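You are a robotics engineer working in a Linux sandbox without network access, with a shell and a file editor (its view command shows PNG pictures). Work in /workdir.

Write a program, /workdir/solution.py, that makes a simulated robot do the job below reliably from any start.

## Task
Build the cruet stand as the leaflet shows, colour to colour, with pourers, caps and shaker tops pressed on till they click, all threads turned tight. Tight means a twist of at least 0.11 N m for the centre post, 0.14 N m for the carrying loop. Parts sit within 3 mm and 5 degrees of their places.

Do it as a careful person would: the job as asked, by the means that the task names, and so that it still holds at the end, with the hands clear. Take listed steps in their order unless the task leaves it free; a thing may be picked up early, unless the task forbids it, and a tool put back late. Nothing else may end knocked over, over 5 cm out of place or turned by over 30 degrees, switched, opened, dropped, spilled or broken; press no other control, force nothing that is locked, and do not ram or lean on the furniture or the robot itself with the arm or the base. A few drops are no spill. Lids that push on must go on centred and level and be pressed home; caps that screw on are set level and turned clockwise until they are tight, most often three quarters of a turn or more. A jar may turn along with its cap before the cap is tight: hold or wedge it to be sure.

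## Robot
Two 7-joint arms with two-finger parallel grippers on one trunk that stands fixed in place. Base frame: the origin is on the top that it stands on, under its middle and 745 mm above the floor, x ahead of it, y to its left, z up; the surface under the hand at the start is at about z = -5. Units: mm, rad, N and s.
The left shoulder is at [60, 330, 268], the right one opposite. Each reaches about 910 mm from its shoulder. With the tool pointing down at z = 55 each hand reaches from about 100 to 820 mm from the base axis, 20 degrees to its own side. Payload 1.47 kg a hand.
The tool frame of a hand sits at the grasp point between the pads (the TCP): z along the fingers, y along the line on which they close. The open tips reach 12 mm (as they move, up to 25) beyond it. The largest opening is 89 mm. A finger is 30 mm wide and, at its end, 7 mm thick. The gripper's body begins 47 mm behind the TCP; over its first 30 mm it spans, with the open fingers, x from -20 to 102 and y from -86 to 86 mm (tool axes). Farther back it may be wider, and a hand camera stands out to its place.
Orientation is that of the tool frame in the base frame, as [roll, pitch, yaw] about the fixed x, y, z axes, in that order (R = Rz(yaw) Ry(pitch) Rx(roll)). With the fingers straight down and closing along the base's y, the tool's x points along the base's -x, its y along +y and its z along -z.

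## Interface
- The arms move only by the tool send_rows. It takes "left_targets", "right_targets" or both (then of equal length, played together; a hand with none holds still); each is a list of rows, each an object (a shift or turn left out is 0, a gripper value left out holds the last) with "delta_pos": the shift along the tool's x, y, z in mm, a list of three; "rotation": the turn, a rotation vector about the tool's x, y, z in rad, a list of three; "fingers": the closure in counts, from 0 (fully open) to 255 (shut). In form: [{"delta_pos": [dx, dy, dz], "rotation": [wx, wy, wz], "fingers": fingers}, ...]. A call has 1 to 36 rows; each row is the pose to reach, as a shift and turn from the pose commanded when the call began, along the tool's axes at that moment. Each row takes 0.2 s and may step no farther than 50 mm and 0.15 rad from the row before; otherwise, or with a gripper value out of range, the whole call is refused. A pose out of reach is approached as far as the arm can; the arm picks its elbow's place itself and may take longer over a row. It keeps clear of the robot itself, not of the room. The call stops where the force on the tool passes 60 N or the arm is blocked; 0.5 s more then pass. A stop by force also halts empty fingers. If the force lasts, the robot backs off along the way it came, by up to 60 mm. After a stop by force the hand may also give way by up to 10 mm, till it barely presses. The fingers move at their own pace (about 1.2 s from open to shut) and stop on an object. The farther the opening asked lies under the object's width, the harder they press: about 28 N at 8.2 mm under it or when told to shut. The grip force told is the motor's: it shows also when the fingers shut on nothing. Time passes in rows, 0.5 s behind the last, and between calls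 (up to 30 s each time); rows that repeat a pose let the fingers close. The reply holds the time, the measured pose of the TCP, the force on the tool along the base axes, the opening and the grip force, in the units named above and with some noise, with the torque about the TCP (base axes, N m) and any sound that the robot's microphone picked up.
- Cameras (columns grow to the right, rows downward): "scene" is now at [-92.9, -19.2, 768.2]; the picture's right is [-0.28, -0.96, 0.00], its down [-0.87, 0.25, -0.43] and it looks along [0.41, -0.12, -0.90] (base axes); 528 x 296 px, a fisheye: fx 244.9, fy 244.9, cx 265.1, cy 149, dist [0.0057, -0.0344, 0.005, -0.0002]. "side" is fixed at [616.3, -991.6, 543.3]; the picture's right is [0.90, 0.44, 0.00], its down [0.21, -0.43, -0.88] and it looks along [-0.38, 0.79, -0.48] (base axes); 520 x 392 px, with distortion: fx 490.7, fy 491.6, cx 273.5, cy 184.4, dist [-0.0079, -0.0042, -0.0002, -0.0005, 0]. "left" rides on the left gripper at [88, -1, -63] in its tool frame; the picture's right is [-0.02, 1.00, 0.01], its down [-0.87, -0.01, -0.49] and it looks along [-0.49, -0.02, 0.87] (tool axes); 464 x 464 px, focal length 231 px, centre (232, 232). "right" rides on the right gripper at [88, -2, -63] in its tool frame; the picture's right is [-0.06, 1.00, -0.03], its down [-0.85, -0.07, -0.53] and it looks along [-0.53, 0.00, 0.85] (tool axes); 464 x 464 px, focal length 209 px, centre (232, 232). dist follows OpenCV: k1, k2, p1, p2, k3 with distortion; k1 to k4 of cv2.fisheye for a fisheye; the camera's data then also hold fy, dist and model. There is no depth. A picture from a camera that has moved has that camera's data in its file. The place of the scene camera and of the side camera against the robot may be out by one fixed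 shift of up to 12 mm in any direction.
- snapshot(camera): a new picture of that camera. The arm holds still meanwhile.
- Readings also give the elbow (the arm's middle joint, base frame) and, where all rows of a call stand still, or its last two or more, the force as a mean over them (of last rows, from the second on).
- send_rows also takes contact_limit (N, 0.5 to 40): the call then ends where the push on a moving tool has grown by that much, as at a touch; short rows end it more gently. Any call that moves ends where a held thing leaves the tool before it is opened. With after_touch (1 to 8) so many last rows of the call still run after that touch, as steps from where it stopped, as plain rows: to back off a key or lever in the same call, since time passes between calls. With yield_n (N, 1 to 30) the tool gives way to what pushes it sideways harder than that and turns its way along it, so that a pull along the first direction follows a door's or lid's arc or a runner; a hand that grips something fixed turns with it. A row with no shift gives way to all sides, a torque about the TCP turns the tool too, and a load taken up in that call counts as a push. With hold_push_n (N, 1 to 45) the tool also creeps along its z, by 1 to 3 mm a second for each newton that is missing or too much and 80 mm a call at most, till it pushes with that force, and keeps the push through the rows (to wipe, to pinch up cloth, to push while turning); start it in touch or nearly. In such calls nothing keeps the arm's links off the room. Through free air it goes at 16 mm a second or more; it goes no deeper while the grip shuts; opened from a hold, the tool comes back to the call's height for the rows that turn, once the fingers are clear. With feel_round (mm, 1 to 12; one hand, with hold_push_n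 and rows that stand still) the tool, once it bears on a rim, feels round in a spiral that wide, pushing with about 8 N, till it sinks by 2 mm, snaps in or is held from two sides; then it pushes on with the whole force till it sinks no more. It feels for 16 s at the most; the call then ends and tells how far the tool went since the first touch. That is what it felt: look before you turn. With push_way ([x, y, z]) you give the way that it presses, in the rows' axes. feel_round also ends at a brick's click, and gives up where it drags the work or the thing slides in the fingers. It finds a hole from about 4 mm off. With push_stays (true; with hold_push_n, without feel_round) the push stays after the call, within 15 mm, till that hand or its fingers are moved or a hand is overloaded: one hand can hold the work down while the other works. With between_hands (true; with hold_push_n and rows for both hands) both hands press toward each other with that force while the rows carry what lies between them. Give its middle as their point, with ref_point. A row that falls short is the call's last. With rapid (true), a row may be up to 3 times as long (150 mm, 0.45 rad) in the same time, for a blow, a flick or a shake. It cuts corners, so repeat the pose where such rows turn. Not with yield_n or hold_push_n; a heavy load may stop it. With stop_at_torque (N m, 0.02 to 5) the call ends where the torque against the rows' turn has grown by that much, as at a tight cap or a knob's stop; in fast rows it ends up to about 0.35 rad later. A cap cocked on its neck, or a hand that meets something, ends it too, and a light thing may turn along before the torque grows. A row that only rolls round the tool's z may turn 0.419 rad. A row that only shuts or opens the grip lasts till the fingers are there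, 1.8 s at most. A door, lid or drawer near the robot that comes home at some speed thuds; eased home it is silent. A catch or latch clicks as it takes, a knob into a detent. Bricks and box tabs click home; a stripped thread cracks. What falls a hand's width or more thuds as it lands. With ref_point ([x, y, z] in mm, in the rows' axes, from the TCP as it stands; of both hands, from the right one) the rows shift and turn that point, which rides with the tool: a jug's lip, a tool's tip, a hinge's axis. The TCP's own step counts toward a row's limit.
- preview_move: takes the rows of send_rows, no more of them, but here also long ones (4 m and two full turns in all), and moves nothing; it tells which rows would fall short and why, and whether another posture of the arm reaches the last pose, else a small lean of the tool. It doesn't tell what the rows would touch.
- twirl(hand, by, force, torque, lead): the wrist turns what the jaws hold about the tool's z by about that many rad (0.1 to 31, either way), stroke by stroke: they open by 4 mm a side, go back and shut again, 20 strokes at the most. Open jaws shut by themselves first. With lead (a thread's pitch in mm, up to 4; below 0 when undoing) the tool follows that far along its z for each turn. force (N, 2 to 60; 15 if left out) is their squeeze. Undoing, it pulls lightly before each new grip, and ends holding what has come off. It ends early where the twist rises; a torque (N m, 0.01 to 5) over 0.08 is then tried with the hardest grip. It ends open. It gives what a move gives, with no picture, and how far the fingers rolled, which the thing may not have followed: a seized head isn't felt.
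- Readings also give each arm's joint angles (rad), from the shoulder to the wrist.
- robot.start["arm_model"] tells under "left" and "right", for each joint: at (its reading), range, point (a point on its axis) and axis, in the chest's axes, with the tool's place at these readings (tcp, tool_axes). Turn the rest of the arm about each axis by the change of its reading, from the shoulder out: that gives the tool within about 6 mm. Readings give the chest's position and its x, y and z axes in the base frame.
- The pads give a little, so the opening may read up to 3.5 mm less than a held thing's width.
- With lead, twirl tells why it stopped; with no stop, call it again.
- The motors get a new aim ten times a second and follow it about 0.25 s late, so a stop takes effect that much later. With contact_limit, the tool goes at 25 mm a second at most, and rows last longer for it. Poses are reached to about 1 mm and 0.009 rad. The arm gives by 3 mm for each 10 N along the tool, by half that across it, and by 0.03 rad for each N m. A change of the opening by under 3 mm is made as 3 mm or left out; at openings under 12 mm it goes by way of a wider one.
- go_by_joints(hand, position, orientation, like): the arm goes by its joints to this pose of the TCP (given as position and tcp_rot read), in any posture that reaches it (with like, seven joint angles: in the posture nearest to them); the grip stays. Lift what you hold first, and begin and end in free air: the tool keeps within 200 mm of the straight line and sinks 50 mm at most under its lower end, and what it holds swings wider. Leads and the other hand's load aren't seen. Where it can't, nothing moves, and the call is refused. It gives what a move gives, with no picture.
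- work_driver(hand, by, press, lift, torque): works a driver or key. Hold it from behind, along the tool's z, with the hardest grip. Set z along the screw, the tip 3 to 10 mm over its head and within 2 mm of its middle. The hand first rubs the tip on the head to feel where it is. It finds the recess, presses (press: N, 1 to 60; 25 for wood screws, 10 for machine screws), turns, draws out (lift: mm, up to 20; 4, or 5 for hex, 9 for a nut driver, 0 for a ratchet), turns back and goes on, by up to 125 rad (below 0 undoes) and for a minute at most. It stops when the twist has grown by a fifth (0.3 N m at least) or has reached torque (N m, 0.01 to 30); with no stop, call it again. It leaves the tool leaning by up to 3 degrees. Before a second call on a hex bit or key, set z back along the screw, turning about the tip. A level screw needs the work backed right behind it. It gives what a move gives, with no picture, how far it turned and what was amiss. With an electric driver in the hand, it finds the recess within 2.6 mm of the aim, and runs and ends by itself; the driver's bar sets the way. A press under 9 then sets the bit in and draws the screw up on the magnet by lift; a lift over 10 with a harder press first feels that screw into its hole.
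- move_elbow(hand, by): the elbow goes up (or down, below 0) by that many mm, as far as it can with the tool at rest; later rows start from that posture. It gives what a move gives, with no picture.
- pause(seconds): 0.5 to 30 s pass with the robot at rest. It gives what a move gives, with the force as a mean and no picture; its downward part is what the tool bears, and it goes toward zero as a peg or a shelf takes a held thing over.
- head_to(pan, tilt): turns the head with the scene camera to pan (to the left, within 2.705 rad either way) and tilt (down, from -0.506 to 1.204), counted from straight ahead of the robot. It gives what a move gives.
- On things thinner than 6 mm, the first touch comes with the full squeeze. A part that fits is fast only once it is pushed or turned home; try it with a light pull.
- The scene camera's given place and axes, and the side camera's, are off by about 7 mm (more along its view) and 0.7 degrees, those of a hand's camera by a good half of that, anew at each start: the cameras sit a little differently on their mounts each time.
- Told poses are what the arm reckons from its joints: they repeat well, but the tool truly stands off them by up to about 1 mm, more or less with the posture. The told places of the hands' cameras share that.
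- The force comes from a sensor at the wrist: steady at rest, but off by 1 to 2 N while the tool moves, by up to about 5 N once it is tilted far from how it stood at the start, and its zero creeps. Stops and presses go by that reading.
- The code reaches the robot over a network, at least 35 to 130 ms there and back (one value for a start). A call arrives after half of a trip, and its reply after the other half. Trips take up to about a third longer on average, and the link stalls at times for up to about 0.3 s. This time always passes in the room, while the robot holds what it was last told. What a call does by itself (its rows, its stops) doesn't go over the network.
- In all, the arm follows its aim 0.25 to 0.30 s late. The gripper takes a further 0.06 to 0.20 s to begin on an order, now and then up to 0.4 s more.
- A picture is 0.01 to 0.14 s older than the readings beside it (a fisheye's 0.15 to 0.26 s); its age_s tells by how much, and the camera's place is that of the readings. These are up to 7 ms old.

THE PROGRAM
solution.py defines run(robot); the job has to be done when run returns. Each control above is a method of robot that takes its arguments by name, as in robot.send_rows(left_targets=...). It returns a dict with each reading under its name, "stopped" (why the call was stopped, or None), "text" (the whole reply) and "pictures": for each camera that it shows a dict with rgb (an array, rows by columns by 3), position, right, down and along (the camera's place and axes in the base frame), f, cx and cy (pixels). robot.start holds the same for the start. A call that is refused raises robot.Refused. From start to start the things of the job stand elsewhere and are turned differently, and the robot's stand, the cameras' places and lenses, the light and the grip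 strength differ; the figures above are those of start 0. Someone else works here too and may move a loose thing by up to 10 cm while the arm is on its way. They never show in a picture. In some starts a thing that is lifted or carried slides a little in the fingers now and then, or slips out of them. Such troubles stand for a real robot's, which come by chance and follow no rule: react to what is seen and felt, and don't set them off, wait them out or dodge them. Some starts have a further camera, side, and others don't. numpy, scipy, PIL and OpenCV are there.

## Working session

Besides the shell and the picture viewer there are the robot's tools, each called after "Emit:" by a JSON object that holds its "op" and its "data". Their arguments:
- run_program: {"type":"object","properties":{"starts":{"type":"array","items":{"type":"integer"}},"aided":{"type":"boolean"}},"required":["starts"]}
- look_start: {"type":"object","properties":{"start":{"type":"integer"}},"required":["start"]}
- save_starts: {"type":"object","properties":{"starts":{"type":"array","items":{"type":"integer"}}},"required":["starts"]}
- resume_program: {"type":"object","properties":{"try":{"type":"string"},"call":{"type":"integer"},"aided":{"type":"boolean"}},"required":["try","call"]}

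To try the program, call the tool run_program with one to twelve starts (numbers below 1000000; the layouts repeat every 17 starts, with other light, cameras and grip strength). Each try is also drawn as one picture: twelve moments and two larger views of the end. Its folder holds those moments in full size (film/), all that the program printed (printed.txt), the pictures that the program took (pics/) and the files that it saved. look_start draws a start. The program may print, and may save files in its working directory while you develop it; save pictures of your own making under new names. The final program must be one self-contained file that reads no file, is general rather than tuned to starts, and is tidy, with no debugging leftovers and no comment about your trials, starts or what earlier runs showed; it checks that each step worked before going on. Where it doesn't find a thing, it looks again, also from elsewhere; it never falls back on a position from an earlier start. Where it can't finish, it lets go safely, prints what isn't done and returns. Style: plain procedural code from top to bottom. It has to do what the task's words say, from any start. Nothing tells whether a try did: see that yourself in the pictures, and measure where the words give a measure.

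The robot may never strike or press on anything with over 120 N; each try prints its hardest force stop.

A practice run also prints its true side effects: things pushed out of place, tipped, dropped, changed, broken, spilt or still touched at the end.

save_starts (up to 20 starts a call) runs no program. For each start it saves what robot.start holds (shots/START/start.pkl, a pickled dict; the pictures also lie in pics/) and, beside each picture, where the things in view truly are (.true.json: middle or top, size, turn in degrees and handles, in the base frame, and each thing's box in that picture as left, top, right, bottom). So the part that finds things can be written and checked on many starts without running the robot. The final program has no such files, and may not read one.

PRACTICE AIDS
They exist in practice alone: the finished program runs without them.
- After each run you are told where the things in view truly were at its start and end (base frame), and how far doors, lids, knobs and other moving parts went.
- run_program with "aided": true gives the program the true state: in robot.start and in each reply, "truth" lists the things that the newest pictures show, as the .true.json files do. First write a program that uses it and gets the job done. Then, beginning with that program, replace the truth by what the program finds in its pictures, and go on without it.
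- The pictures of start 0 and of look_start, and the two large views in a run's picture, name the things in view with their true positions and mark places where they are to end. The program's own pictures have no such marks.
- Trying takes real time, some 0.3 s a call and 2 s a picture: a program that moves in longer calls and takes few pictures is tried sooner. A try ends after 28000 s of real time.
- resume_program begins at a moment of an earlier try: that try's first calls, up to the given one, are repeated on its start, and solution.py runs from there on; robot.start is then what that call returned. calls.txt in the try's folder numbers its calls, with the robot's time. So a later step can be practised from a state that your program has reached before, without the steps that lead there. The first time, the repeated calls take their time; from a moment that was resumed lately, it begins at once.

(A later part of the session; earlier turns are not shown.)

```bash
cd /workdir; ls dev runs | head -120; wc -l dev/p*.py
```

```text
dev:
bases.pkl
build.sh
c1.py
c2.py
c3.py
c4.py
c5.py
c6.py
c7.py
c8.py
c9.py
devlog.py
devres.py
ds.py
e1.py
e10.py
e11.py
e12.py
e13.py
e14.py
e15.py
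e16.py
e2.py
e3.py
e4.py
e5.py
e6.py
e7.py
e8.py
e9.py
ed.py
explib.py
g1.py
g2.py
g3.py
g4.py
g5.py
h1.py
h10.py
h2.py
h3.py
h4.py
h5.py
h6.py
h7.py
h8.py
h9.py
kin.py
lg
lq
ls1
mont.py
ob.py
off.py
ov.py
p1_head.py
p2_arm.py
p3_eye.py
p4_shape.py
p5_parts.py
p6_survey.py
p7_grip.py
p8_job.py
p9_run.py
r1.py
r2.py
s1.py
s2.py
s3.py
s4.py
s5.py
t1.py
t2.py
t3.py
truth.py
v1.py
vis.py

runs:
003_start0
005_start0
006_start0
007_start0
007_start17
007_start34
008_start0
008_start1
008_start10
008_start11
008_start12
008_start13
008_start14
008_start15
008_start20
008_start5
008_start7
008_start8
009_start10
010_start0
011_start0
012_start0
013_start0
014_start16
014_start2
014_start37
014_start4
014_start6
014_start9
015_start0
016_start0
017_start0
018_start0
019_start0
020_start0
021_start18
021_start19
021_start21
021_start22
021_start24
   44 dev/p1_head.py
  367 dev/p2_arm.py
   77 dev/p3_eye.py
  111 dev/p4_shape.py
  251 dev/p5_parts.py
  203 dev/p6_survey.py
  328 dev/p7_grip.py
  270 dev/p8_job.py
   94 dev/p9_run.py
 1745 total
```

```bash
cd /workdir/dev; cat build.sh; cat p1_head.py devlog.py p2_arm.py
```

```text
#!/bin/bash
# build.sh [last part]: concatenates the parts into ../solution.py
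cd /workdir/dev
cat p1_head.py devlog.py p[2-8]_*.py > ../solution.py
printf '\n\n' >> ../solution.py
cat ${1:-p9_run.py} >> ../solution.py
python -m pyflakes ../solution.py 2>/dev/null || python -m py_compile ../solution.py
"""Builds the cruet stand in the leaflet's order.

The hand cameras find the parts and are calibrated on the wells of the base. Each part is measured
from close by, taken with a grip that also suits its place, set there by touch, and then checked.
Lengths are in mm, angles in rad and forces in N; places are in the robot's base frame.
"""
from functools import lru_cache

import cv2
import numpy as np
from scipy.sparse.csgraph import dijkstra
from scipy.spatial.transform import Rotation as Rot

HANDS = ('left', 'right')
UP = np.array([0.0, 0.0, 1.0])

# All that is known in this run: the robot, its last readings, the parts and what stands around.
W = {}


def unit(v):
    v = np.asarray(v, float)
    return v / (np.linalg.norm(v, axis=-1, keepdims=True) + 1e-12)


def turn(axis, angle):
    return Rot.from_rotvec(unit(axis) * angle).as_matrix()


def heading(angle):
    return np.array([np.cos(angle), np.sin(angle), 0.0])


def bearing(v):
    return np.arctan2(v[1], v[0])


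def wrap(angle):
    return (angle + np.pi) % (2 * np.pi) - np.pi


def tool_axes(yaw, tilt=0.0):
    """Fingers down and the camera on the side of yaw; a tilt over 0 raises the camera's side."""
    return turn(UP, yaw) @ turn([0, 1, 0], -tilt) @ np.diag([1.0, -1.0, -1.0])


import time as _time, sys as _sys, pickle as _pickle, copy as _copy  # DEV
np.set_printoptions(suppress=True, linewidth=250, precision=2)  # DEV
_LOG = {'n': 0, 't0': _time.time()}  # DEV


def log(*a):  # DEV
    if 'f' not in _LOG:  # DEV
        _LOG['f'] = open('log.txt', 'w')  # DEV
    a = [round(float(x), 2) if isinstance(x, (float, np.floating)) else x for x in a]  # DEV
    print('[%.1f %d]' % (W.get('reply', {}).get('t', 0), _time.time() - _LOG['t0']), *a, file=_LOG['f'], flush=True)  # DEV


def log_reply(hand, r, aim):  # DEV
    skip = ('t:', 'left_', 'right_', 'chest', 'head ', 'stops so far', 'left joints allow', 'right joints allow')  # DEV
    p, R = tool_pose(hand)  # DEV
    log('   .', hand, p, 'e', None if aim is None else p - aim[0], 'F', force(hand), 'T', np.array(r[hand + '_wrist_torque']), 'w', opening(hand), r[hand + '_grip_force'], *[l for l in r['text'].split('\n') if not l.startswith(skip)])  # DEV


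def keep(view, picture, truth=None):  # DEV
    _LOG['n'] += 1  # DEV
    view['n'] = _LOG['n']  # DEV
    state = {k: W[k] for k in W if k not in ('robot', 'reply', 'arm', 'views')}  # DEV
    state['reply'] = {k: v for k, v in W['reply'].items() if k not in ('pictures', 'text', 'arm_model')}  # DEV
    with open('views.pkl', 'ab') as f:  # DEV
        _pickle.dump(dict(hand=view['hand'], picture={k: v for k, v in picture.items() if k != 'rgb'}, state=state, truth=truth), f)  # DEV
    log('   snap', _LOG['n'], view['hand'])  # DEV


# ---------------------------------------------------------------- kinematics

def load_arms(start):
    chest = np.array(start['chest position'], float)
    for hand in HANDS:
        model = start['arm_model'][hand]
        axis = unit(model['axis'])
        W['arm'][hand] = dict(
            at=np.array(model['at']), low=np.array(model['range'])[:, 0], high=np.array(model['range'])[:, 1],
            point=np.array(model['point']) + chest, axis=axis, cross=[np.cross(np.eye(3), a) for a in axis],
            tcp=np.array(model['tcp']) + chest, axes=Rot.from_matrix(np.array(model['tool_axes']).T).as_matrix())


def forward(hand, q):
    """For rows of joint angles: the TCP, the tool's axes, and a point and the axis of each joint."""
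    arm, q = W['arm'][hand], np.atleast_2d(q)
    R, shift = np.tile(np.eye(3), (len(q), 1, 1)), np.zeros((len(q), 3))
    points, axes = np.zeros((len(q), 7, 3)), np.zeros((len(q), 7, 3))
    for j in range(7):
        points[:, j] = R @ arm['point'][j] + shift
        axes[:, j] = R @ arm['axis'][j]
        K, angle = arm['cross'][j], (q[:, j] - arm['at'][j])[:, None, None]
        R = R @ (np.eye(3) + np.sin(angle) * K + (1 - np.cos(angle)) * (K @ K))
        shift = points[:, j] - R @ arm['point'][j]
    return R @ arm['tcp'] + shift, R @ arm['axes'], points, axes


EASY_POSTURE = np.array([0, -0.2, 0, 2.1, 0, 1.2, 0])
EASY_WEIGHT = np.array([0.3, 0.6, 0.7, 0.3, 0.45, 0.35, 0.15])


def inverse(hand, p, R, q, steps, relax=0):
    """Joint angles near q for tool poses. The first `relax` steps also draw toward an easy posture."""
    arm, q = W['arm'][hand], np.atleast_2d(q).copy()
    for step in range(steps):
        tcp, axes, points, joint_axes = forward(hand, q)
        error = np.hstack([(p - tcp) / 250, Rot.from_matrix(R @ axes.transpose(0, 2, 1)).as_rotvec()])
        J = np.concatenate([np.cross(joint_axes, tcp[:, None] - points) / 250, joint_axes], 2)
        pull = np.zeros_like(q)
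        if step < relax:
            pull = 0.5 * (np.clip(q, arm['low'] + 0.4, arm['high'] - 0.4) - q) + 0.15 * EASY_WEIGHT ** 2 * (EASY_POSTURE - q)
        rest = error - np.einsum('njk,nj->nk', J, pull)
        dq = pull + (J @ np.linalg.solve(J.transpose(0, 2, 1) @ J + 1e-3 * np.eye(6), rest[:, :, None]))[:, :, 0]
        q += dq / np.maximum(1, np.abs(dq).max(1) / 0.6)[:, None]
        if relax:
            q[:, ::2] = wrap(q[:, ::2])
    return q, (np.linalg.norm(error, axis=1) < 4e-3) & (joint_room(hand, q) > 0.04)


def joint_room(hand, q):
    arm = W['arm'][hand]
    return np.minimum(q - arm['low'], arm['high'] - q).min(-1)


# ---------------------------------------------------------------- clearance

def tip_reach(width):
    """How far the finger tips stand beyond the TCP at an opening."""
    return np.sqrt(55.0 ** 2 - (width / 2 - 9.0) ** 2) - 30.0


def hand_balls(width):
    """Balls (x, y, z, radius) that fill the hand, in its tool frame; those of the fingers come first."""
    tip, balls = tip_reach(width), []
    for side in (-1, 1):
        balls += [(x, side * (width / 2 + 3.5), tip - z, 3.5) for x in (-12, -4, 4, 12) for z in (3, 12, 23, 35)]
        balls += [(x, side * (width / 2 + 9), tip - z, 5) for x in (-5, 5) for z in (18, 32)]
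    for side in (-1, 1):
        balls += [(0, side * (width / 2 + 12), tip - 47, 14), (0, side * (width / 2 + 26), tip - 61, 13),
                  (0, side * (56 + 0.25 * width), -33 - 0.38 * width, 13)]
    for z in (-56, -74, -94, -116, -138):
        back, front = -12 + 0.16 * (z + 56), 21 - 0.08 * (z + 56)
        balls += [(x, y, z, 12) for x in (back, front) for y in (-43, -26, -9, 9, 26, 43)]
        balls += [(4, y, z, 12) for y in ((-43, -26, -9, 9, 26, 43) if z == -56 else (-43, 43))]
    balls += [(x, y, z, 9) for x in (-51, -38) for y in (-16, 0, 16) for z in (-88, -101, -114)]
    balls += [(93, 0, -79, 27), (72, 0, -97, 12), (52, 0, -111, 12), (0, 45, -165, 14), (0, -45, -165, 14)]
    balls += [(0, 0, z, 46) for z in (-165, -200, -235, -268)]
    return np.array(balls, float)


FINGER_BALLS = 40


def arm_balls(points, axes):
    """Balls round the links from the shoulder to the wrist, for rows of joint points and axes."""
    shoulder, upper, elbow, wrist = points[:, 1], points[:, 2], points[:, 3], points[:, 5]
    middles = [shoulder, (shoulder + upper) / 2, (upper + elbow) / 2, elbow + 95 * axes[:, 3]]
    middles += [elbow + t * (wrist - elbow) for t in (0.25, 0.5, 0.75, 1.0)]
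    return np.stack(middles, 1), np.array([95.0, 85, 105, 55, 100, 85, 70, 68])


def block(middle, half, radius=0.0, axes=np.eye(3)):
    """An obstacle: a box whose edges along its z are rounded by radius, so also a cylinder."""
    return dict(middle=np.array(middle, float), half=np.array(half, float), radius=radius, axes=axes)


def block_distance(b, X):
    d = np.abs((X - b['middle']) @ b['axes']) - b['half']
    x, y, z = d[..., 0], d[..., 1], d[..., 2]
    flat = np.hypot(np.maximum(x, 0), np.maximum(y, 0)) + np.minimum(np.maximum(x, y), 0) - b['radius']
    return np.hypot(np.maximum(flat, 0), np.maximum(z, 0)) + np.minimum(np.maximum(flat, z), 0)


def gaps(X, radii, blocks):
    """The free space round each ball, up to 40 mm."""
    gap = np.full(X.shape[:-1], 40.0)
    middle = X.mean(-2)
    extent = (np.linalg.norm(X - middle[:, None], axis=-1) + radii).max(-1)
    for b in blocks:
        near = block_distance(b, middle) < extent + 40
        if near.any():
            gap[near] = np.minimum(gap[near], block_distance(b, X[near]) - radii)
    return gap


def tool_gaps(p, R, balls, blocks):
    return gaps(balls[:, :3] @ R.transpose(0, 2, 1) + p[:, None], balls[:, 3], blocks)


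def robot_blocks():
    blocks = [block([0, 0, 30], [0, 0, 45], 56), block([0, 0, 105], [78, 26, 22]), block([-35, 0, 450], [45, 0, 380], 30)]
    for hand in HANDS:
        x, y, z = W['arm'][hand]['point'][0]
        blocks += [block([x, y, z / 2], [0, 0, z / 2], 56), block([x, y, 0], [0, 0, 12], 65)]
    return blocks


def foot_gaps(hand, p, R):
    """The robot doesn't let a hand, counted as fully open, into a zone round its arm's foot: the free space toward that."""
    balls = hand_balls(89)[[0, 12, 20, 32, 41, 42, 44, 45, -9]]
    X = balls[:, :3] @ R.transpose(0, 2, 1) + p[:, None] - W['arm'][hand]['point'][0] * [1, 1, 0]
    return (np.minimum(np.linalg.norm(X - 60 * UP, axis=2) - 86, np.hypot(X[..., 0], X[..., 1]) - 66) - balls[:, 3]).min(1)


def posture_gaps(hand, q, blocks, other_q):
    """The least free space of an arm's links, and of its hand toward the robot's own arms."""
    tcp, axes, *pivots = forward(hand, q)
    links, radii = arm_balls(*pivots)
    gap = gaps(links[:, 2:], radii[2:], blocks).min(1)
    spine = np.array([[0, 0, 0], [0, 0, -90], [90, 0, -80], [0, 0, -170], [0, 0, -260.0]])
    spine_radii = np.array([45.0, 68, 25, 48, 48])
    own = np.concatenate([links, spine @ axes.transpose(0, 2, 1) + tcp[:, None]], 1)
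    radii = np.r_[radii, spine_radii]
    gap = np.minimum(gap, (np.linalg.norm(own[:, 7:] - own[:, :1], axis=2) - radii[7:] - 80).min(1))
    tcp, axes, *pivots = forward(other_hand(hand), other_q)
    other = np.vstack([arm_balls(*pivots)[0][0], spine @ axes[0].T + tcp])
    between = np.linalg.norm(own[:, :, None] - other, axis=3) - np.r_[radii[:-5], spine_radii + 20][:, None] - radii
    return np.minimum(gap, between.min((1, 2)))


# ---------------------------------------------------------------- moving

def other_hand(hand):
    return HANDS[1 - HANDS.index(hand)]


def joints(hand):
    return np.array(W['reply'][hand + '_joint angles'], float)


def opening(hand):
    return W['reply'][hand + '_width']


def force(hand):
    return np.array(W['reply'][hand + '_contact_force'], float)


def tool_pose(hand):
    reply = W['reply']
    return np.array(reply[hand + '_position'], float), Rot.from_euler('xyz', reply[hand + '_tcp_rot']).as_matrix()


def take_reply(hand, reply, aim):
    """Keeps the readings, and the pose that the next rows count from."""
    W['reply'] = reply
    W['clicked'] |= any(line.startswith('heard') and ('snap' in line or 'click' in line) for line in reply['text'].split('\n'))
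    W['aim'][hand] = tool_pose(hand) if aim is None or reply['stopped'] or 'out of reach' in reply['text'] else aim
    log_reply(hand, reply, aim)  # DEV
    return reply


def rows_along(hand, poses, step, swing=0.14):
    """Rows that lead through the poses in straight lines."""
    p0, R0 = W['aim'][hand]
    rows, (p1, R1) = [], (p0, R0)
    for p, R in poses:
        w = Rot.from_matrix(R1.T @ R).as_rotvec()
        count = int(max(1, np.ceil(np.linalg.norm(p - p1) / step), np.ceil(np.linalg.norm(w) / swing)))
        for t in np.arange(1, count + 1) / count:
            rotation = Rot.from_matrix(R0.T @ R1) * Rot.from_rotvec(t * w)
            rows.append(dict(delta_pos=(R0.T @ (p1 + t * (p - p1) - p0)).tolist(), rotation=rotation.as_rotvec().tolist()))
        p1, R1 = p, R
    return rows


def slide(hand, p, R=None, step=40.0, swing=0.14, **options):
    """Moves the tool in a straight line."""
    R = W['aim'][hand][1] if R is None else R
    step = max(step, np.linalg.norm(p - W['aim'][hand][0]) / 35)
    rows = rows_along(hand, [(p, R)], step, swing)
    return take_reply(hand, W['robot'].send_rows(**{hand + '_targets': rows}, **options), (np.array(p), R))


def feel_to(hand, p, R, limit, step=5.0):
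    """Moves the tool in a straight line till it bears on something. Gives how far it stays short."""
    way, short = unit(p - W['aim'][hand][0]), np.inf
    for _ in range(6):
        stopped = slide(hand, p, R, step, contact_limit=limit)['stopped']
        before, short = short, (p - tool_pose(hand)[0]) @ way
        if not stopped or before - short < 1:
            break
    return short


def set_opening(hand, width):
    if abs(opening(hand) - width) < 1.5:
        return
    counts = int(np.clip(round(255 * (1 - width / 89.0)), 0, 255))
    take_reply(hand, W['robot'].send_rows(**{hand + '_targets': [dict(fingers=counts)]}), W['aim'][hand])


def clearance(hand, q, balls, blocks):
    """The free space of an arm and its hand in each of some postures."""
    tcp, axes = forward(hand, q)[:2]
    gap = np.minimum(tool_gaps(tcp, axes, balls, blocks).min(1), 15 + posture_gaps(hand, q, blocks, joints(other_hand(hand))))
    return np.where(foot_gaps(hand, tcp, axes) < -2, -40, gap)


def leg_cost(hand, q0, q1, balls, blocks, first, last):
    """What a straight way in the joints costs beyond its time. On a route's first and last leg, a gap may open from a narrow end."""
    q = np.linspace(q0, q1, int(np.abs(q1 - q0).max() / 0.04) + 4)
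    gap, opened = clearance(hand, q, balls, blocks), 2.0 * np.arange(len(q)) - 4
    least = np.where(first & (gap > gap[0] + opened) | last & (gap > gap[-1] + opened[::-1]), 40, gap).min()
    tcp = forward(hand, q)[0]
    # A part is carried low where that can be done.
    height = np.maximum(tcp[:, 2] - (200 if hand in W['held'] else 460), 0).sum()
    return np.inf if least < 5 else 0.4 * max(22 - least, 0) + 3e-4 * height + 0.002 * np.linalg.norm(np.diff(tcp, axis=0), axis=1).sum()


def raised(hand, q):
    """Postures with the tool higher up or drawn back, as far as the arm can follow."""
    tcp, axes = forward(hand, q)[:2]
    found = []
    for way, steps in ((UP, (70, 140, 210)), (-axes[0, :, 2], (50, 110))):
        via = q
        for step in steps:
            via, ok = inverse(hand, tcp + step * way, axes, via, 8)
            if not ok[0] or tcp[0, 2] + step > 470:
                break
            found.append(via[0])
    return found


def midway(hand, q0, q1):
    """Postures between two others, with the tool at several heights on an arc round the arm's foot."""
    foot, found = W['arm'][hand]['point'][0] * [1, 1, 0], []
    ends = forward(hand, np.array([q0, q1]))[0] - foot
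    for t in (0.3, 0.5, 0.7):
        seed = q0 + t * (q1 - q0)
        axes = forward(hand, seed)[1][0]
        radius = max(np.hypot(ends[:, 0], ends[:, 1]) @ [1 - t, t], 290)
        place = foot + radius * heading(np.clip(bearing(ends.T) @ [1 - t, t], -1.1, 1.1))
        upright = Rot.align_vectors([-UP], [axes[:, 2]])[0].as_matrix() @ axes
        places = place + np.tile([180, 260, 380], 2)[:, None] * UP
        q, ok = inverse(hand, places, np.repeat([axes, upright], 3, 0), np.tile(seed, (6, 1)), 14)
        found += list(q[ok])
    return found


def swing_to(hand, q):
    """One straight way in the joints, in pieces short enough for the robot to take it as it is."""
    way = np.linspace(joints(hand), q, 21)
    tcp, axes = forward(hand, way)[:2]
    bulge = np.linalg.norm(tcp - np.linspace(tcp[0], tcp[-1], 21), axis=1).max()
    tips_load = hand in W['held'] and (axes[:, 2] @ axes[0, 2]).min() < np.cos(0.65)
    if bulge > 150 or tips_load or tcp[:, 2].min() < min(tcp[0, 2], tcp[-1, 2]) - 35:
        return swing_to(hand, way[10]) and swing_to(hand, q)
    try:
        reply = W['robot'].go_by_joints(hand=hand, position=tcp[-1].tolist(), like=q.tolist(),
                                        orientation=Rot.from_matrix(axes[-1]).as_euler('xyz').tolist())
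    except W['robot'].Refused:
        log('refused', hand, q, joints(hand), _sys.exc_info()[1])  # DEV
        return False
    W['trail'][hand] = [way[0]] + W['trail'][hand][:5]
    return not take_reply(hand, reply, (tcp[-1], axes[-1]))['stopped']


def travel(hand, q):
    """Takes the arm to a posture on the cheapest route that keeps it, and what it holds, clear of all else."""
    blocks, q0 = obstacles(), joints(hand)
    balls = np.vstack([hand_balls(opening(hand)), held_balls(hand)])
    rest = np.r_[W['park'][hand][:6], (q0[6] + q[6]) / 2]
    vias = np.array(raised(hand, q0) + raised(hand, q) + midway(hand, q0, q) + W['trail'][hand] + [rest])
    nodes = np.vstack([q0, q, vias[clearance(hand, vias, balls, blocks) > 5]])
    time = np.abs(nodes[:, None] - nodes).max(2) + 0.7
    extra = np.full(time.shape, np.nan)
    for _ in range(120):
        # A leg is only checked once it lies on the best route so far.
        before, route = dijkstra(time + np.where(np.isnan(extra), 1.5, extra), indices=0, return_predecessors=True)[1], [1]
        while before[route[0]] >= 0:
            route.insert(0, before[route[0]])
        if route[0] != 0:
            break
        unchecked = [(a, b) for a, b in zip(route, route[1:]) if np.isnan(extra[a, b])]
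        if not unchecked:
            return all(swing_to(hand, nodes[k]) for k in route[1:])
        a, b = unchecked[0] if unchecked[-1][1] != 1 else unchecked[-1]
        extra[a, b] = extra[b, a] = leg_cost(hand, nodes[a], nodes[b], balls, blocks, a == 0, b == 1)
    log('no route', hand, q0, q)  # DEV
    return False


def choose_parks(y):
    """Postures in which the hands wait, high up and out of the way of work at y."""
    for hand in HANDS:
        x, side, _ = W['arm'][hand]['point'][0]
        place = np.array([x, side, 450]) + 280 * heading(np.clip(y / 300, -0.6, 0.6) * (y * side > 0))
        W['park'][hand] = inverse(hand, place, tool_axes(0), EASY_POSTURE, 30, relax=20)[0][0]


def park(hand):
    q = np.r_[W['park'][hand][:6], np.clip(joints(hand)[6], -2, 2)]
    return np.abs(joints(hand) - q)[:6].max() < 0.05 or travel(hand, q)


def find_postures(hand, p, R, blocks, coming_from):
    """For paths of tool poses (paths x poses): the best joint angles at the first pose, and their cost.

    The cost is infinite where the arm can't follow a path."""
    count, length = p.shape[:2]
    wrist = p[:, -1] - 247 * R[:, -1, :, 2] - W['arm'][hand]['point'][0]
    toward = np.arctan2(wrist[:, 1], wrist[:, 0]) * W['arm'][hand]['axis'][0, 2]
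    seeds = np.array([[0, -0.2, 0, 2.1, 0, 1.2, 0], [0.8, -0.5, -0.8, 2.4, -0.6, 1.2, 0], [-0.8, -0.5, 0.8, 2.4, 0.6, 1.2, 0],
                      [0, 0.2, 0, 2.1, 2.0, 0.6, -2], [0, 0.2, 0, 2.1, -2.0, 0.6, 2]])
    index = np.repeat(np.arange(count), len(seeds))
    q = np.tile(seeds, (count, 1))
    q[:, 0] += toward[index]
    q, ok = inverse(hand, p[index, -1], R[index, -1], q, 24, relax=19)
    cost = np.zeros(len(q))
    for k in range(length - 1, -1, -1):
        q, index, cost = q[ok], index[ok], cost[ok]
        if not len(q):
            return np.zeros((count, 7)), np.full(count, np.inf)
        before = q
        q, ok = inverse(hand, p[index, k], R[index, k], q, 6)
        gap = posture_gaps(hand, q, blocks, W['park'][other_hand(hand)])
        ok &= (gap > 0) & (foot_gaps(hand, p[index, k], R[index, k]) > 0) & (np.abs(q - before)[:, :6].max(1) < 0.7)
        strain = (((q - EASY_POSTURE) * EASY_WEIGHT) ** 2).sum(1) + 12 * np.maximum(0.3 - joint_room(hand, q), 0)
        cost = np.maximum(cost, strain + 0.06 * (40 - gap) + 8 * np.maximum(0.7 - q[:, 3], 0) + 20 * np.maximum(q[:, 3] - 2.85, 0))
    cost = np.where(ok, cost + 0.3 * (np.abs(q - coming_from) * [1, 1, 1, 1, 2, 2, 1]).max(1), np.inf)
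    best_q, best = np.zeros((count, 7)), np.full(count, np.inf)
    order = np.argsort(-cost)
    best_q[index[order]], best[index[order]] = q[order], cost[order]
    return best_q, best


def begin(robot):
    W.clear()
    W.update(robot=robot, reply=robot.start, arm={}, aim={}, park={}, held={}, parts={}, mounted=[], done=[], fixtures=[], missed=[], clicked=False,
             mount={hand: np.zeros(6) for hand in HANDS}, trail={hand: [] for hand in HANDS})
    load_arms(robot.start)
    for hand in HANDS:
        W['aim'][hand] = tool_pose(hand)
    choose_parks(0)
```

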